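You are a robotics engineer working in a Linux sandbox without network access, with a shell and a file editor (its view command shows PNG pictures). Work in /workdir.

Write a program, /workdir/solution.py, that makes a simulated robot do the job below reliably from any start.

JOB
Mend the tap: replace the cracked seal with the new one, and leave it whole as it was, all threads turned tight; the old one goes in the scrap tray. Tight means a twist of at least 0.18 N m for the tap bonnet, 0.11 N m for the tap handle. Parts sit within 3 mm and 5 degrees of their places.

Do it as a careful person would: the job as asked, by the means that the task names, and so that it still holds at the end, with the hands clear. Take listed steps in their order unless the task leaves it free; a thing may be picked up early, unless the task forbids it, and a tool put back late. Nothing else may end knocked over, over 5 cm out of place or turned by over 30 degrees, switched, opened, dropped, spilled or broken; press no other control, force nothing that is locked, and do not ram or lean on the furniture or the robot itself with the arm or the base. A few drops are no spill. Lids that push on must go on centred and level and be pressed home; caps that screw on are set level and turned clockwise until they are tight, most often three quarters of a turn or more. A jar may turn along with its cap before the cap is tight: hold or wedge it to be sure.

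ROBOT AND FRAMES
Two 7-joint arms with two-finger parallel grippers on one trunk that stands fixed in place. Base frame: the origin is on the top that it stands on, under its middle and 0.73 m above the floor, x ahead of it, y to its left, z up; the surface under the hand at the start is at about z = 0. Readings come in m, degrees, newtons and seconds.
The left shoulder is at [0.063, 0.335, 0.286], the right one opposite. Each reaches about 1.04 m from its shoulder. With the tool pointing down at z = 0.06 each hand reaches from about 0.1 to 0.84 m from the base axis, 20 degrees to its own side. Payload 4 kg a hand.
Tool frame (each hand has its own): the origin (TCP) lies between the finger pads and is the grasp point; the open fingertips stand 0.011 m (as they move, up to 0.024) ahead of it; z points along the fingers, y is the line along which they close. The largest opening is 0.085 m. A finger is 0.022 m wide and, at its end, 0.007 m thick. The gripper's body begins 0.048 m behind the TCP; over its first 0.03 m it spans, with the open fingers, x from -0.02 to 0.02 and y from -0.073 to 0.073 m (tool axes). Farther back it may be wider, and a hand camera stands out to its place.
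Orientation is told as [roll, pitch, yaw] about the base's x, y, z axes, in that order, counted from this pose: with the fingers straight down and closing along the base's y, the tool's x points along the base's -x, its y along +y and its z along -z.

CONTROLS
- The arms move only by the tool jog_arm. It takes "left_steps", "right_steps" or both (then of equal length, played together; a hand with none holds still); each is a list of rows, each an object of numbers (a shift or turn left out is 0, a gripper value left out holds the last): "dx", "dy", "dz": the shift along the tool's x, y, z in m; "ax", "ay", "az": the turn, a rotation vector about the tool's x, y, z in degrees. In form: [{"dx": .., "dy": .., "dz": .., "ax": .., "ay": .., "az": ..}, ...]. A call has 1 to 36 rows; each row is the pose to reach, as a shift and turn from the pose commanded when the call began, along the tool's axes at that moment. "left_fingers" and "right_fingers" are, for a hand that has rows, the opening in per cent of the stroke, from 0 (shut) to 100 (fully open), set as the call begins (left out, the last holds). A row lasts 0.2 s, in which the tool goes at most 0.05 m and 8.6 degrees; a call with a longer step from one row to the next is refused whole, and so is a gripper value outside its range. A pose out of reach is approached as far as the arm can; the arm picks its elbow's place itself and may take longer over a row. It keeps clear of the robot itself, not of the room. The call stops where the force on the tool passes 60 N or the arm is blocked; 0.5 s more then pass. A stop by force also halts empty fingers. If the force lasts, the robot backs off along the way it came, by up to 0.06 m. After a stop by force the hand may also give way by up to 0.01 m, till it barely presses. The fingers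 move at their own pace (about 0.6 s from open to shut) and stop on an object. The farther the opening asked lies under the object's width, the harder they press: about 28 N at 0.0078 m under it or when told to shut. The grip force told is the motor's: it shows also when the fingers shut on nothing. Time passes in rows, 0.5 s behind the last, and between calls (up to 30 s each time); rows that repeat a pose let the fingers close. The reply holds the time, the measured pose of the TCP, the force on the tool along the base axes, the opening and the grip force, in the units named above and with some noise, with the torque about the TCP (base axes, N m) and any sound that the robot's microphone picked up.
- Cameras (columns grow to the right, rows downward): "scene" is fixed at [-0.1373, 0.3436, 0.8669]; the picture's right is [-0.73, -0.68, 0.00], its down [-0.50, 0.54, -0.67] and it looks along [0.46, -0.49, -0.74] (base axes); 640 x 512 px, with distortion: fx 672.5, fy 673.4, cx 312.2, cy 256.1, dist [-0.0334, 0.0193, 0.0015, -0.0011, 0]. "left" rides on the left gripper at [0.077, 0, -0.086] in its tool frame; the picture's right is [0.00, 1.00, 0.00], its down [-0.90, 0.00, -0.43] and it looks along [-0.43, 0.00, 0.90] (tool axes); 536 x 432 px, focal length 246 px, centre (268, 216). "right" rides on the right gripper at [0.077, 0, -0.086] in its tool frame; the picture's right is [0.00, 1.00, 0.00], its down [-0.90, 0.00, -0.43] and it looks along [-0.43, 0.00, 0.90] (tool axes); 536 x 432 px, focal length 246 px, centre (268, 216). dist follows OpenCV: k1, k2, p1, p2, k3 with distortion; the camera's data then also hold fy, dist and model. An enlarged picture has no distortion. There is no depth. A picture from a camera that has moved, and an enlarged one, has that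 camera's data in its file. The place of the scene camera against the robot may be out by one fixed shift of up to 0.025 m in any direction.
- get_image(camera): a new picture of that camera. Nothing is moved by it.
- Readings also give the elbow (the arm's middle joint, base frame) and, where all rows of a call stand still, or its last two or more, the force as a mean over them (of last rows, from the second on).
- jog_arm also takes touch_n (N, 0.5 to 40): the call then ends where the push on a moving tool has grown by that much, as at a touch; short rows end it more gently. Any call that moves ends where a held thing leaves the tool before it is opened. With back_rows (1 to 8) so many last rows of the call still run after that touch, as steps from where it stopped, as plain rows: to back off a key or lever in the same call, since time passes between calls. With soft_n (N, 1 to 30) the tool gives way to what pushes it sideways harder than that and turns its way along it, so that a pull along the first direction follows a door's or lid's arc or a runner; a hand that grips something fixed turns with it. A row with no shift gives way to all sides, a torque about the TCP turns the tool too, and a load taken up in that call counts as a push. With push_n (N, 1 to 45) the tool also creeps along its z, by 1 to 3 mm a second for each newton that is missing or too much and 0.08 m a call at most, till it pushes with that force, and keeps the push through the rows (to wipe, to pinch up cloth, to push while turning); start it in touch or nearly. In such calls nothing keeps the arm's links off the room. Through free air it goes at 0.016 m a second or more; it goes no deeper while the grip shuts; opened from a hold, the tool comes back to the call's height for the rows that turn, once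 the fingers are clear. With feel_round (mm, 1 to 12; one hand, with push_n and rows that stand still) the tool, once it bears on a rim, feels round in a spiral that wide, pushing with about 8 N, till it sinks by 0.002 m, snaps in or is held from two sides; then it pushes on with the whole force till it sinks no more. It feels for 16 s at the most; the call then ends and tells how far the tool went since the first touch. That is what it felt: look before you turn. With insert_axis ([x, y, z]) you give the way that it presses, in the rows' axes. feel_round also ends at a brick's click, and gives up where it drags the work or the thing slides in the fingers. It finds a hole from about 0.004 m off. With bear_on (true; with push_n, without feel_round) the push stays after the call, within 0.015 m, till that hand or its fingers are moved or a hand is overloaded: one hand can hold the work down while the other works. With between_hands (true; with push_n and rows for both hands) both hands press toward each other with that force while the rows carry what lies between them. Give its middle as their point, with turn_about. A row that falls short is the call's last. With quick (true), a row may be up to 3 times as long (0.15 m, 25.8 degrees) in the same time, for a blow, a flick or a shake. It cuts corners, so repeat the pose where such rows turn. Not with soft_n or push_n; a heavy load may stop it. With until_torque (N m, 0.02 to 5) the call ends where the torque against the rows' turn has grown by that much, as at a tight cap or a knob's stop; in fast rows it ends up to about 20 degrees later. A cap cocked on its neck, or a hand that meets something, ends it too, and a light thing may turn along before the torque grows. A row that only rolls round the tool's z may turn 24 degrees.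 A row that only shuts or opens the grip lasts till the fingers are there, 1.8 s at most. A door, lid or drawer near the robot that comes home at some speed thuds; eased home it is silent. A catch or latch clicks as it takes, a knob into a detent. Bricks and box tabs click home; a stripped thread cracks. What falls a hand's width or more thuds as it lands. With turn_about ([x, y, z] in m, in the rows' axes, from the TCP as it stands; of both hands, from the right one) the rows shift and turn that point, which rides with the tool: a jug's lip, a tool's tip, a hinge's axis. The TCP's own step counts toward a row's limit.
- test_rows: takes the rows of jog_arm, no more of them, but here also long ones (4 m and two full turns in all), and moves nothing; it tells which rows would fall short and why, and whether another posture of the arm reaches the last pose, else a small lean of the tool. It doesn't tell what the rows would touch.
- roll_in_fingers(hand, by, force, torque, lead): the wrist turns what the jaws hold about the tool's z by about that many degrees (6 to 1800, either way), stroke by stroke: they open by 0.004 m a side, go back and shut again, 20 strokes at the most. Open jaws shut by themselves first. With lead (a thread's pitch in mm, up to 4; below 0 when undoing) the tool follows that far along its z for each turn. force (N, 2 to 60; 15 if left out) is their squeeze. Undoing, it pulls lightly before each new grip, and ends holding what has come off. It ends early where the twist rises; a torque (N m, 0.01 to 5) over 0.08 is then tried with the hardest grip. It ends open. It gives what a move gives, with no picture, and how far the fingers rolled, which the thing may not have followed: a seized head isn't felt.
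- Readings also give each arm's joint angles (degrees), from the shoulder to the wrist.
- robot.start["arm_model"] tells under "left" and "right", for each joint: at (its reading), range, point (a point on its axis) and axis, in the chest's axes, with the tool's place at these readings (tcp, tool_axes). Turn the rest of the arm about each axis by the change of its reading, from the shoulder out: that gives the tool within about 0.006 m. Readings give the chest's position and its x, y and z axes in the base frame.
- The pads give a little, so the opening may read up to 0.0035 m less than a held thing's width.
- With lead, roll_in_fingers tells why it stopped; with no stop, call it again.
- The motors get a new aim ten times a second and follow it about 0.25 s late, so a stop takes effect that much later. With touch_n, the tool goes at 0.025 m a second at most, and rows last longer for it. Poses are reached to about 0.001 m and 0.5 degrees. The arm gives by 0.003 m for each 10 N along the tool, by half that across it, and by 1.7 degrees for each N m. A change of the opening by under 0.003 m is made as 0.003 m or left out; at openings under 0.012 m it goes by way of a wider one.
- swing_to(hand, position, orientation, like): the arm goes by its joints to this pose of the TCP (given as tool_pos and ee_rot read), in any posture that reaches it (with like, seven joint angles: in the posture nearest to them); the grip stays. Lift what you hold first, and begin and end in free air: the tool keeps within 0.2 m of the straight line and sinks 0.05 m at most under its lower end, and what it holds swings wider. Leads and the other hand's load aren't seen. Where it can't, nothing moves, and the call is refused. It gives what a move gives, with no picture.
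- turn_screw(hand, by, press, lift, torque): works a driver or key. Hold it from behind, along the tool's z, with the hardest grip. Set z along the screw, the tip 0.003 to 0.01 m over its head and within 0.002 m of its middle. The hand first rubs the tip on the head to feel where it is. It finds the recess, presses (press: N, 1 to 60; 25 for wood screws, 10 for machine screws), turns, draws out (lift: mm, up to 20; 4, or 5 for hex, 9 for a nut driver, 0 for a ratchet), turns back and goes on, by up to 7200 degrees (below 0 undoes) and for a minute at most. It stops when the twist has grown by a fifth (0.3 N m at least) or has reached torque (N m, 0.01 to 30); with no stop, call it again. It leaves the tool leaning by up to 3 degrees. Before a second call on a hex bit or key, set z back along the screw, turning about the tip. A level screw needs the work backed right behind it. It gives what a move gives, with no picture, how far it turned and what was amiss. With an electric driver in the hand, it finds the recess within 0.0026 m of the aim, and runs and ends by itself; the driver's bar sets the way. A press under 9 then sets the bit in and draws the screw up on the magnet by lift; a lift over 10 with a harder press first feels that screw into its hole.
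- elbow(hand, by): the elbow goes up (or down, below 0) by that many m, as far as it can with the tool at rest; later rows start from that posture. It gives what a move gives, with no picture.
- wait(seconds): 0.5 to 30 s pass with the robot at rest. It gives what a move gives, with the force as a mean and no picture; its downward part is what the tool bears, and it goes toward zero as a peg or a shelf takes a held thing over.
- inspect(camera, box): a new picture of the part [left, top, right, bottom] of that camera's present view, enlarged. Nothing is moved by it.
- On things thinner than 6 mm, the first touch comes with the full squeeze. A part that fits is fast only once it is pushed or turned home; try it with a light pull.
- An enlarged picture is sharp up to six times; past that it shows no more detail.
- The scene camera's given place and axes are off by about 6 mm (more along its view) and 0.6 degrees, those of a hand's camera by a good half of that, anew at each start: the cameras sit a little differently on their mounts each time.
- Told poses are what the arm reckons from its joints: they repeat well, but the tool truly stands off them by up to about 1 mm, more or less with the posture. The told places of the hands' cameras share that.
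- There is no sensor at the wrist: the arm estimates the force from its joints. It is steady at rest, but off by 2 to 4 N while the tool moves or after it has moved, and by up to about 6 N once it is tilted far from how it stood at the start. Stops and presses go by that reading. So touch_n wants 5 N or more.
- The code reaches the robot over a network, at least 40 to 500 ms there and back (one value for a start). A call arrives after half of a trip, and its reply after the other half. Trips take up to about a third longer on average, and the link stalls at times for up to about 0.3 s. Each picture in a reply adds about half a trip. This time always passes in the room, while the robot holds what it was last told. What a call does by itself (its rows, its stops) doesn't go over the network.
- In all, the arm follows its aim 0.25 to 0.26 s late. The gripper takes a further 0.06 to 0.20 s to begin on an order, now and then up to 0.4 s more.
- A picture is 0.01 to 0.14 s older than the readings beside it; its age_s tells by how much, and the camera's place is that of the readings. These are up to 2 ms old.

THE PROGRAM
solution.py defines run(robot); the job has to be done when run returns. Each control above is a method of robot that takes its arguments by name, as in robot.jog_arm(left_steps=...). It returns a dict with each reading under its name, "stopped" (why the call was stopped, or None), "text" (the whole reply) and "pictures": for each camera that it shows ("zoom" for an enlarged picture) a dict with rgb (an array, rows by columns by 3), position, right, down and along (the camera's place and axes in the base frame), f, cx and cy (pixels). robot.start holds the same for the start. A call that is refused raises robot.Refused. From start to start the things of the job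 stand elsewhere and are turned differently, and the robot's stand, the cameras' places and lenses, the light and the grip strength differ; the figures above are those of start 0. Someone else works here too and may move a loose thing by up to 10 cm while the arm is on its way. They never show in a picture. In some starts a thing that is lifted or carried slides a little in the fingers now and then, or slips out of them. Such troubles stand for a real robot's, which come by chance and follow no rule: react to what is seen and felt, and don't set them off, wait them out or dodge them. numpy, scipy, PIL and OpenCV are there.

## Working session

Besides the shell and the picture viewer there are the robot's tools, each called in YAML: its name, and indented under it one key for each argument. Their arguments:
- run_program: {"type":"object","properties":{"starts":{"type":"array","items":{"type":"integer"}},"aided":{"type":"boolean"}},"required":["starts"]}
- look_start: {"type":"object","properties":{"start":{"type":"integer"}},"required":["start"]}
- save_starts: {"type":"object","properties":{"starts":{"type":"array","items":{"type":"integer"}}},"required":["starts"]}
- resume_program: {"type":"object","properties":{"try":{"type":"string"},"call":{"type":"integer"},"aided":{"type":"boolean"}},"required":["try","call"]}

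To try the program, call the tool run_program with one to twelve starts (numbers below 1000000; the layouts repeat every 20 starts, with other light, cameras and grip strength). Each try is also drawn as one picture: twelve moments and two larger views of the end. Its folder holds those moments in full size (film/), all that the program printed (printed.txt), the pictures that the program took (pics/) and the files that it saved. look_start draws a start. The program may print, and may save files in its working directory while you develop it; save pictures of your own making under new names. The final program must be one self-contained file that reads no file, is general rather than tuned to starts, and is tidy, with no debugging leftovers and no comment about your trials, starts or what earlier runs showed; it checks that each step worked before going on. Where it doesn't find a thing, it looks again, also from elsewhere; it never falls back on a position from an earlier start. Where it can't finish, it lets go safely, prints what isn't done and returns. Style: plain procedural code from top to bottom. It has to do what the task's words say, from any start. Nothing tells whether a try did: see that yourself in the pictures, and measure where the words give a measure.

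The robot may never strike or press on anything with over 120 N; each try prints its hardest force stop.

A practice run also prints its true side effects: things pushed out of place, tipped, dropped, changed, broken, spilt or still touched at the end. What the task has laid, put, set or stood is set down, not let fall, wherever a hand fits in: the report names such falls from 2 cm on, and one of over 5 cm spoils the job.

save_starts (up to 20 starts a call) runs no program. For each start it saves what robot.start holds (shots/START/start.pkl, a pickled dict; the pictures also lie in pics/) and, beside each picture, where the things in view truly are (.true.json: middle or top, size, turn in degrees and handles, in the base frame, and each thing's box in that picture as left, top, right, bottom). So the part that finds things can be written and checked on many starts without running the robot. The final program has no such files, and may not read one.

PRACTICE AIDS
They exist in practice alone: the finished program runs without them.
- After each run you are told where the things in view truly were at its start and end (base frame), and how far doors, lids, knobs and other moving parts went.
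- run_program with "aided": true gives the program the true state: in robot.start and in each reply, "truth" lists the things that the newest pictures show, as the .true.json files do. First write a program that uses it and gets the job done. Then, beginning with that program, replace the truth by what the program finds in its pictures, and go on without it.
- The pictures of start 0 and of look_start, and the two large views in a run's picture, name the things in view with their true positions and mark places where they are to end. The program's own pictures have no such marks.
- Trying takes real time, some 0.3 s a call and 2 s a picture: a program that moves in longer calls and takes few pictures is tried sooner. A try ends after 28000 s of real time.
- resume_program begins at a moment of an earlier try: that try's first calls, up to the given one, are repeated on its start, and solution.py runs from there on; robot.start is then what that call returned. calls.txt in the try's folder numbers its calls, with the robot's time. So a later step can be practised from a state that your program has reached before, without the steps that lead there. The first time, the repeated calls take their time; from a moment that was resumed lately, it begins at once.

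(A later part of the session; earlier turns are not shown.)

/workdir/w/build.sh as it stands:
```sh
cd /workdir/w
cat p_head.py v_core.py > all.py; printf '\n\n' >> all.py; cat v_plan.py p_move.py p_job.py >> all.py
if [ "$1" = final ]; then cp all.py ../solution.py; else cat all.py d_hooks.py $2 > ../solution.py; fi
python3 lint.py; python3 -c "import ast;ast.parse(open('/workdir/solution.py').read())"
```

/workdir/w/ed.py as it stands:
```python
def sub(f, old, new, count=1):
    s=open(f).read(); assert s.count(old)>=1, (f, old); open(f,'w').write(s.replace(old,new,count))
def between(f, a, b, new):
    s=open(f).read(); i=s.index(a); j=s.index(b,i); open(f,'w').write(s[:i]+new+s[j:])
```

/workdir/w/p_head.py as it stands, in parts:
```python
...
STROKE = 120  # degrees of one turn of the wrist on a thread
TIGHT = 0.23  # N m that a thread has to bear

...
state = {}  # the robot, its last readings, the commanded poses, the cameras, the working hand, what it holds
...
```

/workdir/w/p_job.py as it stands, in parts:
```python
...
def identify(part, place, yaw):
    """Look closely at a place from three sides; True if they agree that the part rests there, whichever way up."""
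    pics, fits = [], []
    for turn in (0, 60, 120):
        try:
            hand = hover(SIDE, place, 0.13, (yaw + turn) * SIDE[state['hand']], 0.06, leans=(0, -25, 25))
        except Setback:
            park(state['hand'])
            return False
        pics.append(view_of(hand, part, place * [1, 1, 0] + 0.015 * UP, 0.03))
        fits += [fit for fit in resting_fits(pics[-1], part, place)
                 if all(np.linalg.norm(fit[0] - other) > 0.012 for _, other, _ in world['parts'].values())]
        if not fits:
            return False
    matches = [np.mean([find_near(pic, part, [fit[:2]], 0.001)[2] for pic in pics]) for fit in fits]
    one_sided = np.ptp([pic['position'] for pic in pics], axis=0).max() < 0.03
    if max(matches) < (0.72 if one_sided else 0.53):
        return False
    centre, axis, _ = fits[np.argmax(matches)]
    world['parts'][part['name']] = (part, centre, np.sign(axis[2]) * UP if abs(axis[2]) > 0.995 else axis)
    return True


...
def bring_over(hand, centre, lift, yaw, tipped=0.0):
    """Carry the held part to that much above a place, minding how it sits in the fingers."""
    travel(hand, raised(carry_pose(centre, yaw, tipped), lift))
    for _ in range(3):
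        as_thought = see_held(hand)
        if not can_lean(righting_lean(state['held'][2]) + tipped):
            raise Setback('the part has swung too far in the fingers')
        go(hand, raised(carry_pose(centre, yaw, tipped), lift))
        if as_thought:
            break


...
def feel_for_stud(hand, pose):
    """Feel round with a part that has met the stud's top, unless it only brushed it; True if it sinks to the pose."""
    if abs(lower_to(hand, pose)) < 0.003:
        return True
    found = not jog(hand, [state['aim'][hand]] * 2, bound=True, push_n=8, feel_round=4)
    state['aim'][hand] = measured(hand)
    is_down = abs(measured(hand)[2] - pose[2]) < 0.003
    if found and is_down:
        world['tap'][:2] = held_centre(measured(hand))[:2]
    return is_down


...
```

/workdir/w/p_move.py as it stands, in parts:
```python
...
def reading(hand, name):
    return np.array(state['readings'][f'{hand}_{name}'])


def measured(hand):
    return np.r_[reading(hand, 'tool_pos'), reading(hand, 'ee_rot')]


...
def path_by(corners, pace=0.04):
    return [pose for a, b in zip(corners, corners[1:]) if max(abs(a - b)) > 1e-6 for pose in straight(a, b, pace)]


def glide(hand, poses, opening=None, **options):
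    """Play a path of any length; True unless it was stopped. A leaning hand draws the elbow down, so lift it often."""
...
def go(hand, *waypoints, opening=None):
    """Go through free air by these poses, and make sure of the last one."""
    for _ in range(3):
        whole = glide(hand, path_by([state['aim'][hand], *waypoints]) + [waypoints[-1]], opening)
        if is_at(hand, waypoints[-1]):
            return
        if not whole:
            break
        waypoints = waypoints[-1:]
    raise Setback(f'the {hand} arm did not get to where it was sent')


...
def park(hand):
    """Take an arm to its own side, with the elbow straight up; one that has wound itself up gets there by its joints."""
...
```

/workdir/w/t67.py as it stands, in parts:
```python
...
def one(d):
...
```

```bash
cd /workdir/w && grep -B9 -A3 '>>> Setback' ../runs/068_start196/log.txt | cut -c1-200; grep -E 'STEP|plan|pick_up|put_aside|identify|held' ../runs/068_start196/log.txt | sed -n 18,110p | cut -c1-150
```

```text
 387.5 #198   jog r feel_to 10 [237.4, 260.2, 26.7] [0.1, 0.1, -74.9] F [1.4, -0.9, 1.5] Tz -0.04 w 46.8 0.1 el 0.5  
 390.1 #199 see bonnet match 0.72 [237.6, 260.6, 11.5] [0.01, -0.0, 1.0] moved [-0.0, 0.3, -0.0] err None 035_see_bonnet
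 390.1 #200   jog r reach_rou 2 [237.5, 260.3, 27.0] [0.1, 0.1, -75.0] F [1.5, -0.9, 1.5] Tz -0.03 w 46.8 0.0 el 0.5  
 391.4 #201   jog r feel_to 1 [237.5, 260.3, 26.9] [0.1, 0.1, -75.0] F [1.4, -0.9, 1.5] Tz -0.04 w 46.8 0.0 el 0.5  
 392.1 #202   jog r set_finge 1 [237.5, 260.3, 26.9] [0.1, 0.1, -75.0] F [1.6, -0.9, 1.8] Tz -0.09 w 34.8 39.7 el 0.5  
 393.3 #203   jog r feel_to 8 [237.5, 260.8, 67.6] [0.1, 0.2, -75.0] F [0.9, 0.5, -1.5] Tz -0.15 w 34.8 40.1 el 0.52  
 395.5 #204 held bonnet match 0.68 [0.1, -0.0, 15.4] [-0.4, 0.3] was [0.2, 0.0, 15.4] [-0.1, 0.4] err None 036_held_bonnet
 395.5 #205 plan right [170.0, 130.0, 109.0] [0.0, -0.4, 30.0] cost 2.0
 395.5 #206   jog r travel 22 [236.8, 260.9, 189.9] [0.2, 0.0, -74.9] F [2.7, 0.4, 0.0] Tz -0.04 w 22.1 0.0 el 0.56 stopped in row 4 (right hand): the held thing left the tool; the commanded pose is n
 398.5 #206 >>> Setback: the bonnet has slipped out of the fingers.
 398.5 #206 free_the_hand []
 398.5 #207   jog r feel_to 13 [236.7, 260.8, 250.1] [0.2, 0.0, -74.9] F [0.9, -0.7, -0.1] Tz -0.11 w 22.1 0.0 el 0.57  
 401.7 #207 look_for ['bonnet']
--
 691.9 #355   jog l feel_to 1 [143.6, 229.0, 25.9] [0.4, 55.2, 30.5] F [-1.2, -0.4, 4.7] Tz -0.09 w 47.3 0.4 el 0.49  
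 692.7 #356   jog l set_finge 1 [144.8, 228.8, 25.4] [-0.1, 54.7, 30.1] F [0.6, 1.0, 1.9] Tz -0.14 w 34.3 40.0 el 0.49  
 693.7 #357   jog l feel_to 9 [173.8, 245.7, 48.1] [0.3, 55.0, 30.5] F [-1.4, 1.8, -0.8] Tz 0.14 w 34.3 39.9 el 0.51  
 696.1 #358 held bonnet match 0.70 [-2.7, -0.4, 17.6] [-47.0, 0.2] was [-3.2, 0.0, 18.7] [-46.6, 0.1] err None 163_held_bonnet
 696.1 #358 put_aside ['left', 'right']
 696.1 #358 peaks [([266.0, -2.0], 0.21), ([266.0, -54.0], 0.15), ([334.0, 128.0], 0.13), ([304.0, 86.0], 0.07), ([268.0, -104.0], 0.06), ([308.0, 172.0], 0.05)]
 696.1 #359   jog r travel 2 [280.0, -550.0, 419.9] [0.1, -0.2, -99.6] F [-0.3, -0.7, -0.6] Tz -0.05 w 60.1 0.0 el 0.71  
 701.5 #360 plan left [255.0, -60.0, 30.0] [0.0, -34.9, 30.0] cost 67.1
 701.5 #361   jog l travel 4 [172.3, 245.9, 153.4] [0.4, 54.6, 30.4] F [0.3, 1.1, 1.4] Tz -0.09 w 22.4 0.1 el 0.61 stopped in row 4 (left hand): the held thing left the tool; the commanded pose is now
 703.5 #361 >>> Setback: the bonnet has slipped out of the fingers.
 703.5 #361 free_the_hand []
 703.5 #362   jog l feel_to 12 [214.8, 270.5, 187.8] [0.3, 54.6, 30.4] F [0.7, 0.7, 0.8] Tz -0.06 w 22.4 0.1 el 0.62  
 706.5 #363   jog l travel 4 [214.6, 270.8, 188.0] [0.4, 26.1, 30.3] F [-1.5, 2.0, 0.5] Tz 0.12 w 22.4 0.0 el 0.7  
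 317.6 #153 held cracked seal match 0.90 [0.1, -0.2, 21.1] [9.9, 0.1] was [-0.4, -0.0, 22.3] [9.7, -0.1] err None 022_held_cracked_seal
 317.6 #154 plan left [215.0, -212.0, 30.0] [0.0, 9.9, -15.0] cost 0.7
 325.7 #156 held cracked seal match 0.90 [0.2, -0.2, 21.0] [10.1, 0.0] was [0.1, 0.0, 21.1] [9.9, 0.1] err None 023_held_cracked_seal
 335.2 #163 STEP ['new seal']
 335.2 #163 pick_up ['new seal']
 346.7 #166 plan right [311.0, 283.0, 27.0] [0.0, 0.0, 0.0] cost 0.0
 361.6 #176 held new seal match 0.88 [-0.6, -0.3, 21.0] [-0.3, -1.6] was [0.1, 0.0, 20.7] [0.1, -0.0] err None 029_held_new_seal
 361.6 #177 plan right [169.0, 130.0, 112.0] [0.0, -0.3, 0.0] cost 0.9
 365.4 #179 held new seal match 0.85 [-0.6, -0.2, 21.1] [-0.3, -1.7] was [-0.6, 0.0, 21.0] [-0.3, -1.6] err None 030_held_new_seal
 370.5 #184 held new seal match 0.84 [0.7, -0.0, 18.6] [2.2, 0.4] was [-0.6, 0.0, 21.1] [-0.3, -1.7] err None 031_held_new_seal
 371.7 #186 held new seal match 0.89 [0.6, -0.1, 18.5] [1.9, 0.4] was [0.7, 0.0, 18.6] [2.2, 0.4] err None 032_held_new_seal
 380.5 #192 STEP ['bonnet']
 380.5 #193 plan right [170.0, 130.0, 106.0] [0.0, 0.0, 30.0] cost 4.5
 380.5 #193 pick_up ['bonnet']
 380.5 #194 plan right [238.0, 261.0, 27.0] [0.0, 0.0, -75.0] cost 0.5
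 395.5 #204 held bonnet match 0.68 [0.1, -0.0, 15.4] [-0.4, 0.3] was [0.2, 0.0, 15.4] [-0.1, 0.4] err None 036_held_bonnet
 395.5 #205 plan right [170.0, 130.0, 109.0] [0.0, -0.4, 30.0] cost 2.0
 395.5 #206   jog r travel 22 [236.8, 260.9, 189.9] [0.2, 0.0, -74.9] F [2.7, 0.4, 0.0] Tz -0.04 w 22.1 0.0 el 0.56 stopped in row 4 (right hand): the
 427.0 #221 identify ['bonnet']
 433.1 #226 plan right [189.0, 226.0, 118.0] [0.0, 25.0, 0.0] cost 6.1
 440.7 #230 plan right [134.0, 226.0, 130.0] [0.0, 0.0, 15.0] cost 3.7
 449.7 #238 plan right [134.0, 226.0, 130.0] [0.0, 0.0, -120.0] cost 4.8
 464.3 #243 identify ['bonnet']
 464.3 #244 plan right [386.0, 186.0, 130.0] [0.0, 0.0, -15.0] cost 0.7
 472.5 #246 identify ['bonnet']
 472.5 #247 plan right [374.0, 214.0, 130.0] [0.0, 0.0, 0.0] cost 0.0
 478.4 #249 identify ['bonnet']
 478.4 #250 plan right [212.0, 162.0, 130.0] [0.0, 0.0, 0.0] cost 0.8
 484.6 #253 plan right [212.0, 162.0, 130.0] [0.0, 0.0, 0.0] cost 2.3
 489.5 #256 plan right [212.0, 162.0, 190.0] [0.0, 0.0, -120.0] cost 3.8
 497.6 #258 identify ['bonnet']
 497.6 #259 plan right [237.0, 261.0, 130.0] [0.0, 0.0, 30.0] cost 1.3
 536.6 #276 identify ['bonnet']
 542.9 #278 plan right [138.0, 226.0, 130.0] [0.0, 0.0, 30.0] cost 2.7
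 550.4 #283 plan right [138.0, 226.0, 130.0] [0.0, 0.0, 30.0] cost 3.7
 555.8 #289 plan right [138.0, 226.0, 130.0] [0.0, 0.0, -120.0] cost 4.6
 570.0 #293 identify ['bonnet']
 570.0 #294 plan right [388.0, 190.0, 130.0] [0.0, 0.0, -30.0] cost 0.2
 578.7 #296 identify ['bonnet']
 578.7 #297 plan right [176.0, 166.0, 130.0] [0.0, 0.0, -105.0] cost 2.7
 586.4 #299 identify ['bonnet']
 586.4 #300 plan right [254.0, 126.0, 130.0] [0.0, 0.0, -90.0] cost 3.1
 592.1 #303 plan right [254.0, 126.0, 130.0] [0.0, 0.0, -90.0] cost 1.6
 597.1 #306 plan right [254.0, 126.0, 130.0] [0.0, 0.0, -90.0] cost 3.1
 602.1 #308 identify ['bonnet']
 602.1 #309 plan right [237.0, 261.0, 130.0] [0.0, 0.0, -75.0] cost 1.6
 642.3 #326 identify ['bonnet']
 648.7 #328 plan right [140.0, 224.0, 130.0] [0.0, 0.0, 30.0] cost 3.9
 656.4 #332 plan right [140.0, 224.0, 130.0] [0.0, 0.0, 30.0] cost 1.9
 661.4 #337 plan right [140.0, 224.0, 130.0] [0.0, 0.0, 30.0] cost 3.4
 667.2 #340 plan right [170.0, 130.0, 106.0] [0.0, 0.0, 30.0] cost 4.5
 667.2 #340 pick_up ['bonnet']
 681.1 #345 plan left [144.0, 229.0, 25.0] [0.0, 55.0, 30.0] cost 72.3
 696.1 #358 held bonnet match 0.70 [-2.7, -0.4, 17.6] [-47.0, 0.2] was [-3.2, 0.0, 18.7] [-46.6, 0.1] err None 163_held_bonnet
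 696.1 #358 put_aside ['left', 'right']
 701.5 #360 plan left [255.0, -60.0, 30.0] [0.0, -34.9, 30.0] cost 67.1
 701.5 #361   jog l travel 4 [172.3, 245.9, 153.4] [0.4, 54.6, 30.4] F [0.3, 1.1, 1.4] Tz -0.09 w 22.4 0.1 el 0.61 stopped in row 4 (left hand): the h
 739.2 #381 identify ['bonnet']
 739.2 #382 plan right [162.0, 244.0, 130.0] [0.0, 0.0, 30.0] cost 1.9
 745.5 #385 plan right [162.0, 244.0, 130.0] [0.0, 0.0, -120.0] cost 2.7
 755.6 #388 plan right [162.0, 244.0, 130.0] [0.0, 0.0, -120.0] cost 1.2
 760.2 #391 plan right [170.0, 130.0, 106.0] [0.0, 0.0, 30.0] cost 4.5
 760.2 #391 pick_up ['bonnet']
 771.1 #393 plan left [168.0, 251.0, 25.0] [0.0, 55.0, 60.0] cost 71.5
 787.4 #407 held bonnet match 0.74 [-2.5, -0.4, 17.7] [-47.0, -0.4] was [-3.2, 0.0, 18.5] [-46.9, -0.1] err None 202_held_bonnet
 787.4 #407 put_aside ['left', 'right']
 787.4 #408 plan left [255.0, -60.0, 30.0] [0.0, -34.8, 30.0] cost 66.9
 798.6 #415 held bonnet match 0.59 [-4.2, 0.0, 19.7] [-46.2, 0.0] was [-2.5, 0.0, 17.7] [-47.0, -0.4] err None 203_held_bonnet
 800.4 #417 held bonnet match 0.69 [-4.2, -0.1, 19.7] [-46.2, 0.1] was [-4.2, 0.0, 19.7] [-46.2, 0.0] err None 204_held_bonnet
 808.3 #422 pick_up ['bonnet']
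 808.3 #423 plan left [267.0, -53.0, 33.0] [0.0, 0.0, 29.6] cost 60.2
 820.7 #434 held bonnet match 0.57 [1.5, -0.3, 14.0] [-57.3, 0.2] was [0.2, 0.0, 15.4] [-57.3, 0.1] err None 208_held_bonnet
 820.7 #434 put_aside ['left', 'right']
 820.7 #435 plan left [265.0, -53.0, 31.0] [0.0, -0.4, 135.0] cost 51.8
 830.6 #437 held bonnet match 0.63 [0.8, -0.1, 15.0] [-57.3, -0.0] was [1.5, 0.0, 14.0] [-57.3, 0.2] err None 209_held_bonnet
 832.5 #439 held bonnet match 0.62 [0.6, -0.1, 14.9] [-57.3, 0.1] was [0.8, 0.0, 15.0] [-57.3, -0.0] err None 210_held_bonnet
 840.5 #444 pick_up ['bonnet']
 845.8 #446 plan right [260.0, -47.0, 30.0] [0.0, -35.0, -44.2] cost 34.3
 864.1 #461 held bonnet match 0.87 [0.7, -0.0, 15.1] [47.2, -0.6] was [0.1, 0.0, 16.1] [47.0, -0.3] err None 214_held_bonnet
 864.1 #461 put_aside ['right', 'right']
 864.1 #462 plan right [273.0, 274.0, 23.0] [0.0, 55.6, -150.0] cost 11.7
 878.7 #471 held bonnet match 0.81 [0.2, -0.2, 15.7] [47.3, -0.3] was [0.7, 0.0, 15.1] [47.2, -0.6] err None 215_held_bonnet
 885.9 #476 pick_up ['bonnet']
 885.9 #477 plan right [285.0, 281.0, 28.0] [0.0, 0.0, 0.0] cost 0.0
 911.4 #495 held bonnet match 0.79 [-0.3, -0.0, 15.3] [-0.6, -0.2] was [-0.2, 0.0, 15.5] [-0.3, -0.0] err None 219_held_bonnet
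 911.4 #496 plan right [170.0, 130.0, 109.0] [0.0, -0.6, 30.0] cost 2.1
 915.1 #498 held bonnet match 0.71 [-0.0, -0.1, 15.3] [-0.8, 0.1] was [-0.3, 0.0, 15.3] [-0.6, -0.2] err None 220_held_bonnet
1019.4 #557 STEP ['handle']
1019.4 #558 plan right [170.0, 130.0, 178.0] [0.0, 0.0, 30.0] cost 0.6
1019.4 #558 pick_up ['handle']
1019.4 #559 plan right [356.0, 188.0, 64.0] [0.0, 0.0, 0.0] cost 0.0
1033.3 #569 held handle match 0.79 [0.1, -0.3, 24.7] [-0.1, 0.3] was [0.2, -0.0, 24.5] [-0.0, 0.4] err None 224_held_handle
1033.3 #570 plan right [170.0, 130.0, 186.0] [0.0, -0.1, 30.0] cost 0.3
```

```bash
cd /workdir/w && awk '/ 427.0 #221 identify/,/ 464.3 #243 identify/' ../runs/068_start196/log.txt | grep -E 'see bonnet' | cut -c1-150; echo; awk '/ 536.6 #276 identify/,/ 570.0 #293 identify/' ../runs/068_start196/log.txt | grep -E 'see bonnet' | cut -c1-150; echo; awk '/ 642.3 #326 identify/,/ 681.1 #345/' ../runs/068_start196/log.txt | grep -E 'see bonnet' | cut -c1-150
```

```text
 440.7 #228 see bonnet match 0.41 [134.6, 222.8, 11.5] [0.0, -0.0, 1.0] moved [0.6, -3.2, -0.0] err None 043_see_bonnet
 440.7 #228 see bonnet match 0.40 [135.5, 226.9, 17.1] [0.5, 0.87, 0.0] moved [1.5, 0.9, 0.0] err None 044_see_bonnet
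 440.7 #228 see bonnet match 0.65 [132.7, 222.3, 11.5] [-0.0, -0.0, -1.0] moved [-1.3, -3.7, 0.0] err None 045_see_bonnet
 440.7 #228 see bonnet match 0.60 [132.7, 222.0, 13.0] [-0.02, -0.04, -1.0] moved [-0.0, -0.3, 1.4] err None 046_see_bonnet
 449.7 #235 see bonnet match 0.53 [134.0, 222.4, 11.6] [0.0, -0.0, 1.0] moved [0.0, -3.6, 0.1] err None 047_see_bonnet
 449.7 #235 see bonnet match 0.42 [141.4, 234.8, 17.1] [-0.61, -0.79, 0.0] moved [7.4, 8.8, 0.0] err None 048_see_bonnet
 449.7 #235 see bonnet match 0.74 [132.7, 222.0, 11.5] [-0.0, 0.0, -1.0] moved [-1.3, -4.0, -0.0] err None 049_see_bonnet
 449.7 #235 see bonnet match 0.69 [133.9, 222.2, 9.7] [0.04, 0.01, -1.0] moved [1.2, 0.2, -1.8] err None 050_see_bonnet

 550.4 #280 see bonnet match 0.49 [134.0, 222.9, 11.6] [0.0, -0.0, 1.0] moved [-4.0, -3.1, 0.1] err None 087_see_bonnet
 550.4 #280 see bonnet match 0.40 [130.4, 221.5, 17.1] [-0.62, 0.78, -0.0] moved [-7.6, -4.5, -0.0] err None 088_see_bonnet
 550.4 #280 see bonnet match 0.80 [132.8, 222.3, 11.5] [-0.0, 0.0, -1.0] moved [-5.2, -3.7, -0.0] err None 089_see_bonnet
 550.4 #280 see bonnet match 0.79 [132.9, 222.3, 11.2] [-0.0, 0.0, -1.0] moved [0.1, 0.1, -0.3] err None 090_see_bonnet
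 555.8 #285 see bonnet match 0.56 [133.9, 222.8, 11.6] [0.0, -0.0, 1.0] moved [-4.1, -3.2, 0.1] err None 091_see_bonnet
 555.8 #285 see bonnet match 0.41 [130.4, 221.3, 17.1] [-0.65, 0.76, -0.0] moved [-7.6, -4.7, -0.0] err None 092_see_bonnet
 555.8 #285 see bonnet match 0.79 [132.8, 222.0, 11.5] [-0.0, 0.0, -1.0] moved [-5.2, -4.0, -0.0] err None 093_see_bonnet
 555.8 #285 see bonnet match 0.78 [132.8, 222.1, 11.3] [-0.0, 0.0, -1.0] moved [0.1, 0.0, -0.2] err None 094_see_bonnet

 656.4 #331 see bonnet match 0.44 [134.1, 223.3, 11.6] [-0.0, -0.0, 1.0] moved [-5.9, -0.7, 0.1] err None 134_see_bonnet
 656.4 #331 see bonnet match 0.47 [136.6, 219.9, 17.1] [-0.75, -0.66, 0.0] moved [-3.4, -4.1, 0.0] err None 135_see_bonnet
 656.4 #331 see bonnet match 0.77 [133.0, 222.4, 11.5] [-0.0, 0.0, -1.0] moved [-7.0, -1.6, 0.0] err None 136_see_bonnet
 656.4 #331 see bonnet match 0.68 [133.8, 222.9, 10.2] [0.03, 0.02, -1.0] moved [0.8, 0.5, -1.4] err None 137_see_bonnet
 661.4 #334 see bonnet match 0.43 [134.5, 222.9, 11.6] [0.0, -0.0, 1.0] moved [-5.5, -1.1, 0.1] err None 138_see_bonnet
 661.4 #334 see bonnet match 0.43 [134.0, 221.2, 17.1] [0.36, 0.93, 0.0] moved [-6.0, -2.8, -0.0] err None 139_see_bonnet
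 661.4 #334 see bonnet match 0.79 [133.1, 222.4, 11.5] [-0.0, 0.0, -1.0] moved [-6.9, -1.6, 0.0] err None 140_see_bonnet
 661.4 #334 see bonnet match 0.79 [133.0, 222.4, 11.9] [-0.0, 0.0, -1.0] moved [-0.1, -0.0, 0.3] err None 141_see_bonnet
 667.2 #339 see bonnet match 0.46 [134.2, 223.4, 11.6] [-0.0, -0.0, 1.0] moved [-5.8, -0.6, 0.1] err None 142_see_bonnet
 667.2 #339 see bonnet match 0.41 [136.7, 220.0, 17.1] [-0.75, -0.66, -0.0] moved [-3.3, -4.0, 0.0] err None 143_see_bonnet
 667.2 #339 see bonnet match 0.79 [133.1, 222.5, 11.5] [-0.0, 0.0, -1.0] moved [-6.9, -1.5, 0.0] err None 144_see_bonnet
 667.2 #339 see bonnet match 0.71 [133.9, 223.0, 10.2] [0.03, 0.02, -1.0] moved [0.8, 0.5, -1.4] err None 145_see_bonnet
 667.2 #339 see bonnet match 0.41 [136.5, 219.9, 17.1] [-0.74, -0.67, 0.0] moved [-0.1, -0.0, 0.0] err None 146_see_bonnet
 667.2 #339 see bonnet match 0.37 [136.5, 219.8, 17.1] [-0.76, -0.65, 0.0] moved [-0.1, -0.1, 0.0] err None 147_see_bonnet
 667.2 #339 see bonnet match 0.39 [136.8, 220.0, 17.1] [-0.75, -0.67, 0.0] moved [0.2, 0.1, -0.0] err None 148_see_bonnet
 667.2 #339 see bonnet match 0.78 [133.0, 222.4, 11.5] [-0.0, 0.0, -1.0] moved [-0.0, 0.0, 0.0] err None 149_see_bonnet
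 667.2 #339 see bonnet match 0.81 [133.1, 222.4, 11.6] [-0.0, 0.0, -1.0] moved [0.1, -0.0, 0.0] err None 150_see_bonnet
 667.2 #339 see bonnet match 0.79 [133.1, 222.5, 11.5] [-0.0, 0.0, -1.0] moved [0.0, 0.1, 0.0] err None 151_see_bonnet
 667.2 #339 see bonnet match 0.76 [133.0, 222.4, 11.6] [-0.0, 0.0, -1.0] moved [-0.1, 0.0, 0.0] err None 152_see_bonnet
 667.2 #339 see bonnet match 0.81 [133.1, 222.4, 11.6] [-0.0, 0.0, -1.0] moved [-0.0, 0.0, 0.0] err None 153_see_bonnet
 667.2 #339 see bonnet match 0.79 [133.0, 222.5, 11.5] [-0.0, 0.0, -1.0] moved [-0.0, 0.1, 0.0] err None 154_see_bonnet
 667.2 #339 see bonnet match 0.45 [134.4, 222.9, 11.6] [0.0, -0.0, 1.0] moved [0.2, -0.4, 0.1] err None 155_see_bonnet
 667.2 #339 see bonnet match 0.43 [134.2, 223.0, 11.7] [-0.0, -0.0, 1.0] moved [0.0, -0.3, 0.1] err None 156_see_bonnet
 667.2 #339 see bonnet match 0.44 [134.2, 223.2, 11.7] [-0.0, -0.0, 1.0] moved [-0.0, -0.1, 0.1] err None 157_see_bonnet
 667.2 #339 see bonnet match 0.76 [133.0, 222.4, 11.5] [-0.0, 0.0, -1.0] moved [-0.1, -0.1, 0.0] err None 158_see_bonnet
 667.2 #339 see bonnet match 0.80 [133.1, 222.4, 11.5] [-0.0, 0.0, -1.0] moved [0.0, -0.1, 0.0] err None 159_see_bonnet
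 667.2 #339 see bonnet match 0.79 [133.1, 222.5, 11.5] [-0.0, 0.0, -1.0] moved [-0.0, 0.0, 0.0] err None 160_see_bonnet
```

```bash
cd /workdir/w && awk '/ 427.0 #221 identify/,/ 464.3 #243 identify/' ../runs/068_start196/log.txt | grep -v -E 'see bonnet' | cut -c1-260
```

```text
 427.0 #221 identify ['bonnet']
 427.0 #222   jog l travel 17 [280.1, 550.7, 419.9] [0.0, 0.0, 100.1] F [-1.0, 2.0, -0.8] Tz 0.07 w 60.3 0.0 el 0.71  
 433.1 #223   test right hand would fall short: row 3, 4 (row 3: the arm would meet the other arm; short by 0.008 m and 0.0 degrees; another posture 
 433.1 #224   test right hand would fall short: row 3, 4 (row 3: the arm would meet the other arm; short by 0.005 m and 0.0 degrees; another posture 
 433.1 #225   test right hand would fall short: row 3 (row 3: the arm would meet the other arm; short by 0.005 m and 0.0 degrees; another posture of 
 433.1 #226 plan right [189.0, 226.0, 118.0] [0.0, 25.0, 0.0] cost 6.1
 433.1 #227   jog r travel 25 [187.6, 226.7, 117.5] [-0.1, 25.2, 0.2] F [1.6, -3.3, -0.4] Tz -0.36 w 60.1 0.1 el 0.48  
 440.7 #229   test right hand would fall short: row 3 (row 3: the arm would meet the other arm; short by 0.005 m and 0.0 degrees; another posture of 
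 440.7 #230 plan right [134.0, 226.0, 130.0] [0.0, 0.0, 15.0] cost 3.7
 440.7 #231   jog r travel 4 [227.7, 185.4, 177.9] [0.2, 16.4, 0.1] F [-0.4, -1.5, 0.8] Tz -0.33 w 60.1 0.1 el 0.55  
 445.9 #232   jog r travel 4 [194.0, 165.6, 177.3] [0.2, -0.3, 15.1] F [2.2, -1.0, 0.2] Tz 0.01 w 60.1 0.1 el 0.59  
 447.2 #233   jog r travel 4 [136.2, 223.1, 177.3] [-0.1, -0.2, 15.0] F [1.1, -0.5, 0.2] Tz -0.12 w 60.1 0.0 el 0.57  
 448.5 #234   jog r travel 3 [134.0, 225.8, 129.6] [0.0, -0.2, 15.0] F [1.0, 0.1, 0.6] Tz -0.02 w 60.1 0.1 el 0.55  
 449.7 #236   test right hand would fall short: row 3, 4 (row 3: the arm would meet the other arm; short by 0.008 m and 0.0 degrees; another posture 
 449.7 #237   test right hand would fall short: row 3, 4 (row 3: the arm would meet the other arm; short by 0.007 m and 0.0 degrees; another posture 
 449.7 #238 plan right [134.0, 226.0, 130.0] [0.0, 0.0, -120.0] cost 4.8
 449.7 #239   jog r travel 30 [134.1, 225.9, 160.1] [0.0, -0.2, 15.0] F [1.4, -1.0, 0.6] Tz -0.05 w 60.1 0.0 el 0.56  
 455.7 #240   jog r travel 20 [133.7, 225.8, 158.1] [0.0, 0.2, 7.1] F [1.4, -0.2, 0.1] Tz 0.02 w 60.1 0.1 el 0.56  
 456.7 #241   jog r travel 18 [133.8, 225.8, 158.2] [0.1, 0.2, 7.1] F [1.5, -0.2, 0.2] Tz 0.01 w 60.1 0.1 el 0.56  
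 457.4 #242   jog r travel 25 [276.5, -550.3, 421.5] [0.1, 0.1, -100.2] F [1.2, -0.5, 0.9] Tz -0.03 w 60.1 0.1 el 0.71  
 463.3 #243   jog r travel 2 [280.2, -549.8, 420.0] [0.1, 0.0, -100.1] F [0.5, 0.2, 1.2] Tz -0.18 w 60.1 0.1 el 0.71  
 464.3 #243 identify ['bonnet']
```

```bash
cd /workdir/w && python3 - <<'E'
from ed import *
sub('p_job.py','''            park(state['hand'])
            return False
        pics.append(view_of''','''            park(state['hand'])
            continue
        pics.append(view_of''')
sub('p_job.py','''        if not fits:
            return False
    matches =''','''        if not fits:
            break
    if not fits:
        return False
    matches =''')
sub('p_move.py','''    for _ in range(3):
        whole = glide(hand, path_by(''','''    for tries in range(1, 4):
        whole = glide(hand, path_by(''')
sub('p_move.py','''        waypoints = waypoints[-1:]
''','''        nearest = np.argmin(np.linalg.norm((np.array(waypoints) - measured(hand)) / [1, 1, 1, 500, 500, 500], axis=1))
        waypoints = waypoints[nearest + tries:] or waypoints[-1:]
''')
sub('p_move.py','"""Go through free air by these poses, and make sure of the last one."""','"""Go through free air by these poses and make sure of the last one; one that is out of reach is skipped."""')
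sub('p_job.py','''    state['aim'][hand] = measured(hand)
    is_down''','''    state['aim'][hand] = measured(hand) - np.r_[SIDE_GIVE * reading(hand, 'ft_force')[:2] * (not found), 0, 0, 0, 0]
    is_down''')
sub('p_head.py','''TIGHT = 0.23''','''SIDE_GIVE = 0.0005  # how far the tool stands off its commanded pose for each newton from the side
TIGHT = 0.23''')
E
sh build.sh; sed -n '/^def go(/,/^def set_fingers/p' p_move.py; sed -n '/^def identify/,/^def seen_on/p' p_job.py
```

```text
undefined set() unused {None} long [] lines 1616
def go(hand, *waypoints, opening=None):
    """Go through free air by these poses and make sure of the last one; one that is out of reach is skipped."""
    for tries in range(1, 4):
        whole = glide(hand, path_by([state['aim'][hand], *waypoints]) + [waypoints[-1]], opening)
        if is_at(hand, waypoints[-1]):
            return
        if not whole:
            break
        nearest = np.argmin(np.linalg.norm((np.array(waypoints) - measured(hand)) / [1, 1, 1, 500, 500, 500], axis=1))
        waypoints = waypoints[nearest + tries:] or waypoints[-1:]
    raise Setback(f'the {hand} arm did not get to where it was sent')


def set_fingers(hand, opening):
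def identify(part, place, yaw):
    """Look closely at a place from three sides; True if they agree that the part rests there, whichever way up."""
    pics, fits = [], []
    for turn in (0, 60, 120):
        try:
            hand = hover(SIDE, place, 0.13, (yaw + turn) * SIDE[state['hand']], 0.06, leans=(0, -25, 25))
        except Setback:
            park(state['hand'])
            continue
        pics.append(view_of(hand, part, place * [1, 1, 0] + 0.015 * UP, 0.03))
        fits += [fit for fit in resting_fits(pics[-1], part, place)
                 if all(np.linalg.norm(fit[0] - other) > 0.012 for _, other, _ in world['parts'].values())]
        if not fits:
            break
    if not fits:
        return False
    matches = [np.mean([find_near(pic, part, [fit[:2]], 0.001)[2] for pic in pics]) for fit in fits]
    one_sided = np.ptp([pic['position'] for pic in pics], axis=0).max() < 0.03
    if max(matches) < (0.72 if one_sided else 0.53):
        return False
    centre, axis, _ = fits[np.argmax(matches)]
    world['parts'][part['name']] = (part, centre, np.sign(axis[2]) * UP if abs(axis[2]) > 0.995 else axis)
    return True


def seen_on_stud(part, least_match):
```

```bash
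cd /workdir/w && sed -i 's/    for tries in range(1, 4):/    for tries in range(1, 5):/' p_move.py && sh build.sh
```

```text
undefined set() unused {None} long [] lines 1616
```

run_program:
  starts: [186,196,198,199,200,201,203,204,205,206,207,209]

```text
start 186: the program ran to its end; ended at 731 s after 345 calls; force stops 0; side effects: none; picture: runs/069_start186/film.png
truly, at the start (base frame, m): new seal middle [0.256, 0.282, 0.006], turned 162.0 degrees; tap bonnet middle [0.32, 0.08, 0.089], turned -90.0 degrees; tap handle middle [0.32, 0.08, 0.154], turned -90.0 degrees; drip scrap top [0.28, -0.257, 0.004], turned -82.0 degrees; leaflet middle [0.588, -0.209, 0.133], turned -91.0 degrees; handle rest middle [0.21, -0.053, 0.017], turned -53.0 degrees; scrap tray middle [0.28, -0.257, 0.013], turned -82.0 degrees
truly, at the end (base frame, m): tap bonnet middle [0.32, 0.08, 0.089], turned -106.0 degrees; tap handle middle [0.32, 0.08, 0.154], turned -88.0 degrees; cracked seal middle [0.283, -0.258, 0.01], turned -105.0 degrees; drip scrap top [0.28, -0.258, 0.004], turned -82.0 degrees
The tap is mended.

start 196: the program ran to its end; ended at 804 s after 395 calls; force stops 0; side effects: none; picture: runs/069_start196/film.png
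truly, at the start (base frame, m): new seal middle [0.311, 0.286, 0.006], turned -171.0 degrees; tap bonnet middle [0.17, 0.13, 0.089], turned -90.0 degrees; tap handle middle [0.17, 0.13, 0.154], turned -90.0 degrees; drip scrap top [0.209, -0.21, 0.004], turned -111.0 degrees; leaflet middle [0.424, -0.154, 0.133], turned -94.0 degrees
truly, at the end (base frame, m): tap bonnet middle [0.17, 0.13, 0.089], turned 0.0 degrees; tap handle middle [0.17, 0.13, 0.154], turned -140.0 degrees; cracked seal middle [0.21, -0.21, 0.01], turned -90.0 degrees; drip scrap top [0.209, -0.211, 0.004], turned -111.0 degrees; tap spares carton middle [0.46, 0.55, 0.028], turned -98.0 degrees
205 stopped in row 8 (right hand): the held thing left the tool; the commanded pose is now the measured  ['heard: thud']
Setback: the handle has slipped out of the fingers.
The tap is mended.

start 198: the program ran to its end; ended at 712 s after 386 calls; force stops 0; side effects: none; picture: runs/069_start198/film.png
truly, at the start (base frame, m): new seal middle [0.344, 0.264, 0.006], turned -58.0 degrees; tap bonnet middle [0.32, 0.08, 0.089], turned -90.0 degrees; tap handle middle [0.32, 0.08, 0.154], turned -90.0 degrees; drip scrap top [0.303, -0.243, 0.004], turned -125.0 degrees; scrap tray middle [0.303, -0.243, 0.013], turned -125.0 degrees; leaflet middle [0.59, -0.261, 0.133], turned -81.0 degrees; handle rest middle [0.204, 0.047, 0.017], turned -124.0 degrees
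truly, at the end (base frame, m): tap bonnet middle [0.32, 0.08, 0.089], turned 163.0 degrees; tap handle middle [0.32, 0.08, 0.154], turned 156.0 degrees; cracked seal middle [0.304, -0.243, 0.01], turned -120.0 degrees; drip scrap top [0.303, -0.243, 0.004], turned -125.0 degrees
The tap is mended.

start 199: the program ran to its end; ended at 685 s after 353 calls; force stops 0; side effects: none; picture: runs/069_start199/film.png
truly, at the start (base frame, m): new seal middle [0.168, 0.253, 0.006], turned 86.0 degrees; tap bonnet middle [0.22, 0.08, 0.089], turned -90.0 degrees; tap handle middle [0.22, 0.08, 0.154], turned -90.0 degrees; drip scrap top [0.252, -0.236, 0.004], turned -99.0 degrees
truly, at the end (base frame, m): tap bonnet middle [0.22, 0.08, 0.089], turned -111.0 degrees; tap handle middle [0.22, 0.08, 0.154], turned -78.0 degrees; cracked seal middle [0.253, -0.237, 0.01], turned -90.0 degrees; drip scrap top [0.252, -0.236, 0.004], turned -99.0 degrees
The tap is mended.

start 200: the program ran to its end; ended at 814 s after 348 calls; force stops 0; side effects: none; picture: runs/069_start200/film.png
truly, at the start (base frame, m): new seal middle [0.259, 0.038, 0.006], turned -177.0 degrees; tap bonnet middle [0.32, 0.13, 0.089], turned -90.0 degrees; tap handle middle [0.32, 0.13, 0.154], turned -90.0 degrees; drip scrap top [0.244, -0.181, 0.004], turned -76.0 degrees; leaflet middle [0.535, -0.191, 0.133], turned -84.0 degrees; handle rest middle [0.338, -0.011, 0.017], turned -69.0 degrees
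truly, at the end (base frame, m): tap bonnet middle [0.32, 0.13, 0.089], turned -104.0 degrees; tap handle middle [0.32, 0.13, 0.154], turned -85.0 degrees; cracked seal middle [0.25, -0.181, 0.01], turned -105.0 degrees; drip scrap top [0.245, -0.18, 0.004], turned -76.0 degrees
The tap is mended.

start 201: the program ran to its end; ended at 672 s after 341 calls; force stops 0; side effects: none; picture: runs/069_start201/film.png
truly, at the start (base frame, m): new seal middle [0.312, 0.233, 0.006], turned -60.0 degrees; tap bonnet middle [0.27, 0.13, 0.089], turned -90.0 degrees; tap handle middle [0.27, 0.13, 0.154], turned -90.0 degrees; drip scrap top [0.258, -0.204, 0.004], turned -56.0 degrees; leaflet middle [0.533, -0.205, 0.133], turned -101.0 degrees
truly, at the end (base frame, m): tap bonnet middle [0.27, 0.13, 0.089], turned 174.0 degrees; tap handle middle [0.27, 0.13, 0.154], turned -81.0 degrees; cracked seal middle [0.261, -0.203, 0.01], turned -90.0 degrees; drip scrap top [0.258, -0.204, 0.004], turned -56.0 degrees
The tap is mended.

start 203: the program ran to its end; ended at 693 s after 353 calls; force stops 0; side effects: none; picture: runs/069_start203/film.png
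truly, at the start (base frame, m): new seal middle [0.355, 0.266, 0.006], turned 22.0 degrees; tap bonnet middle [0.32, 0.13, 0.089], turned -90.0 degrees; tap handle middle [0.32, 0.13, 0.154], turned -90.0 degrees; drip scrap top [0.354, -0.185, 0.004], turned -91.0 degrees; leaflet middle [0.536, -0.224, 0.133], turned -95.0 degrees; handle rest middle [0.329, -0.018, 0.017], turned -101.0 degrees; scrap tray middle [0.354, -0.185, 0.013], turned -91.0 degrees
truly, at the end (base frame, m): tap bonnet middle [0.32, 0.13, 0.089], turned -109.0 degrees; tap handle middle [0.32, 0.13, 0.154], turned -85.0 degrees; cracked seal middle [0.355, -0.185, 0.01], turned -120.0 degrees; drip scrap top [0.354, -0.184, 0.004], turned -91.0 degrees
The tap is mended.

start 204: the program ran to its end; ended at 767 s after 348 calls; force stops 0; side effects: none; picture: runs/069_start204/film.png
truly, at the start (base frame, m): new seal middle [0.178, 0.309, 0.006], turned 58.0 degrees; tap bonnet middle [0.27, 0.08, 0.089], turned -90.0 degrees; tap handle middle [0.27, 0.08, 0.154], turned -90.0 degrees; drip scrap top [0.234, -0.219, 0.004], turned -86.0 degrees; leaflet middle [0.503, -0.262, 0.133], turned -99.0 degrees; handle rest middle [0.248, -0.087, 0.017], turned -94.0 degrees; scrap tray middle [0.234, -0.219, 0.013], turned -86.0 degrees
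truly, at the end (base frame, m): tap bonnet middle [0.27, 0.08, 0.089], turned -110.0 degrees; tap handle middle [0.27, 0.08, 0.154], turned 37.0 degrees; cracked seal middle [0.236, -0.22, 0.01], turned -105.0 degrees; drip scrap top [0.234, -0.219, 0.004], turned -86.0 degrees
The tap is mended.

start 205: the program ran to its end; ended at 831 s after 409 calls; force stops 0; side effects: none; picture: runs/069_start205/film.png
truly, at the start (base frame, m): new seal middle [0.314, 0.225, 0.006], turned 98.0 degrees; tap bonnet middle [0.27, 0.03, 0.089], turned -90.0 degrees; tap handle middle [0.27, 0.03, 0.154], turned -90.0 degrees; drip scrap top [0.27, -0.26, 0.004], turned -102.0 degrees; leaflet middle [0.504, -0.353, 0.133], turned -94.0 degrees
truly, at the end (base frame, m): new seal middle [0.271, 0.029, 0.091], turned 103.0 degrees; tap bonnet middle [0.27, 0.03, 0.089], turned -22.0 degrees; tap handle middle [0.27, 0.03, 0.154], turned 40.0 degrees; cracked seal middle [0.272, -0.261, 0.01], turned -91.0 degrees; drip scrap top [0.27, -0.26, 0.004], turned -102.0 degrees; leaflet middle [0.504, -0.353, 0.133], turned -94.0 degrees
Setback: the bonnet is not where it should be.
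471 stopped in row 9 (right hand): the held thing left the tool; the commanded pose is now the measured  []
Setback: the bonnet has slipped out of the fingers.
The tap is mended.

start 206: the program ran to its end; ended at 672 s after 346 calls; force stops 0; side effects: none; picture: runs/069_start206/film.png
truly, at the start (base frame, m): new seal middle [0.256, 0.282, 0.006], turned 162.0 degrees; tap bonnet middle [0.32, 0.08, 0.089], turned -90.0 degrees; tap handle middle [0.32, 0.08, 0.154], turned -90.0 degrees; drip scrap top [0.28, -0.257, 0.004], turned -82.0 degrees; leaflet middle [0.588, -0.209, 0.133], turned -91.0 degrees; handle rest middle [0.21, -0.053, 0.017], turned -53.0 degrees; scrap tray middle [0.28, -0.257, 0.013], turned -82.0 degrees
truly, at the end (base frame, m): tap bonnet middle [0.32, 0.08, 0.089], turned -123.0 degrees; tap handle middle [0.32, 0.08, 0.154], turned -79.0 degrees; cracked seal middle [0.284, -0.258, 0.01], turned -120.0 degrees; drip scrap top [0.28, -0.257, 0.004], turned -82.0 degrees
The tap is mended.

start 207: the program ran to its end; ended at 820 s after 363 calls; force stops 0; side effects: none; picture: runs/069_start207/film.png
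truly, at the start (base frame, m): new seal middle [0.19, 0.024, 0.006], turned 89.0 degrees; tap bonnet middle [0.22, 0.13, 0.089], turned -90.0 degrees; tap handle middle [0.22, 0.13, 0.154], turned -90.0 degrees; drip scrap top [0.242, -0.185, 0.004], turned -63.0 degrees; leaflet middle [0.5, -0.232, 0.133], turned -93.0 degrees; handle rest middle [0.3, -0.019, 0.017], turned -110.0 degrees; scrap tray middle [0.242, -0.185, 0.013], turned -63.0 degrees
truly, at the end (base frame, m): tap bonnet middle [0.22, 0.13, 0.089], turned -111.0 degrees; tap handle middle [0.22, 0.13, 0.154], turned -87.0 degrees; cracked seal middle [0.244, -0.185, 0.01], turned -90.0 degrees; drip scrap top [0.242, -0.185, 0.004], turned -63.0 degrees
The tap is mended.

start 209: the program ran to its end; ended at 797 s after 420 calls; force stops 0; side effects: none; picture: runs/069_start209/film.png
truly, at the start (base frame, m): new seal middle [0.047, 0.095, 0.006], turned 36.0 degrees; tap bonnet middle [0.17, 0.08, 0.089], turned -90.0 degrees; tap handle middle [0.17, 0.08, 0.154], turned -90.0 degrees; drip scrap top [0.19, -0.242, 0.004], turned -66.0 degrees; leaflet middle [0.409, -0.267, 0.133], turned -88.0 degrees; handle rest middle [0.234, -0.048, 0.017], turned -92.0 degrees
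truly, at the end (base frame, m): tap bonnet middle [0.17, 0.08, 0.089], turned -111.0 degrees; tap handle middle [0.17, 0.08, 0.154], turned 38.0 degrees; cracked seal middle [0.192, -0.243, 0.01], turned -120.0 degrees; drip scrap top [0.19, -0.242, 0.004], turned -66.0 degrees; tap spares carton middle [0.46, 0.5, 0.028], turned -98.0 degrees
Setback: the new seal does not go onto the stud.
The tap is mended.
```

```bash
cd /workdir/w && cat build.sh && grep -n -i "stud" ../runs/069_start209/log.txt | head -40; cat ../runs/069_start209/printed.txt | head -30
```

```text
cd /workdir/w
cat p_head.py v_core.py > all.py; printf '\n\n' >> all.py; cat v_plan.py p_move.py p_job.py >> all.py
if [ "$1" = final ]; then cp all.py ../solution.py; else cat all.py d_hooks.py $2 > ../solution.py; fi
python3 lint.py; python3 -c "import ast;ast.parse(open('/workdir/solution.py').read())"
186: 349.3 #168 put_on_stud ['new seal']
225: 403.5 #205 >>> Setback: the new seal does not go onto the stud.
283: 463.9 #240 put_on_stud ['new seal']
306: 499.7 #261 stud new seal match 0.86 over seat [-0.2, -0.2, 1.1] err None 067_stud_new_seal
309: 499.7 #262 put_on_stud ['bonnet']
380: 622.8 #330 stud bonnet match 0.74 over seat [-0.4, -0.1, -0.3] err None 072_stud_bonnet
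383: 622.8 #331 put_on_stud ['handle']
472: 785.0 #417 stud handle match 0.90 over seat [-1.1, -0.0, 0.4] err None 077_stud_handle
Setback: the new seal does not go onto the stud.
The tap is mended.
```

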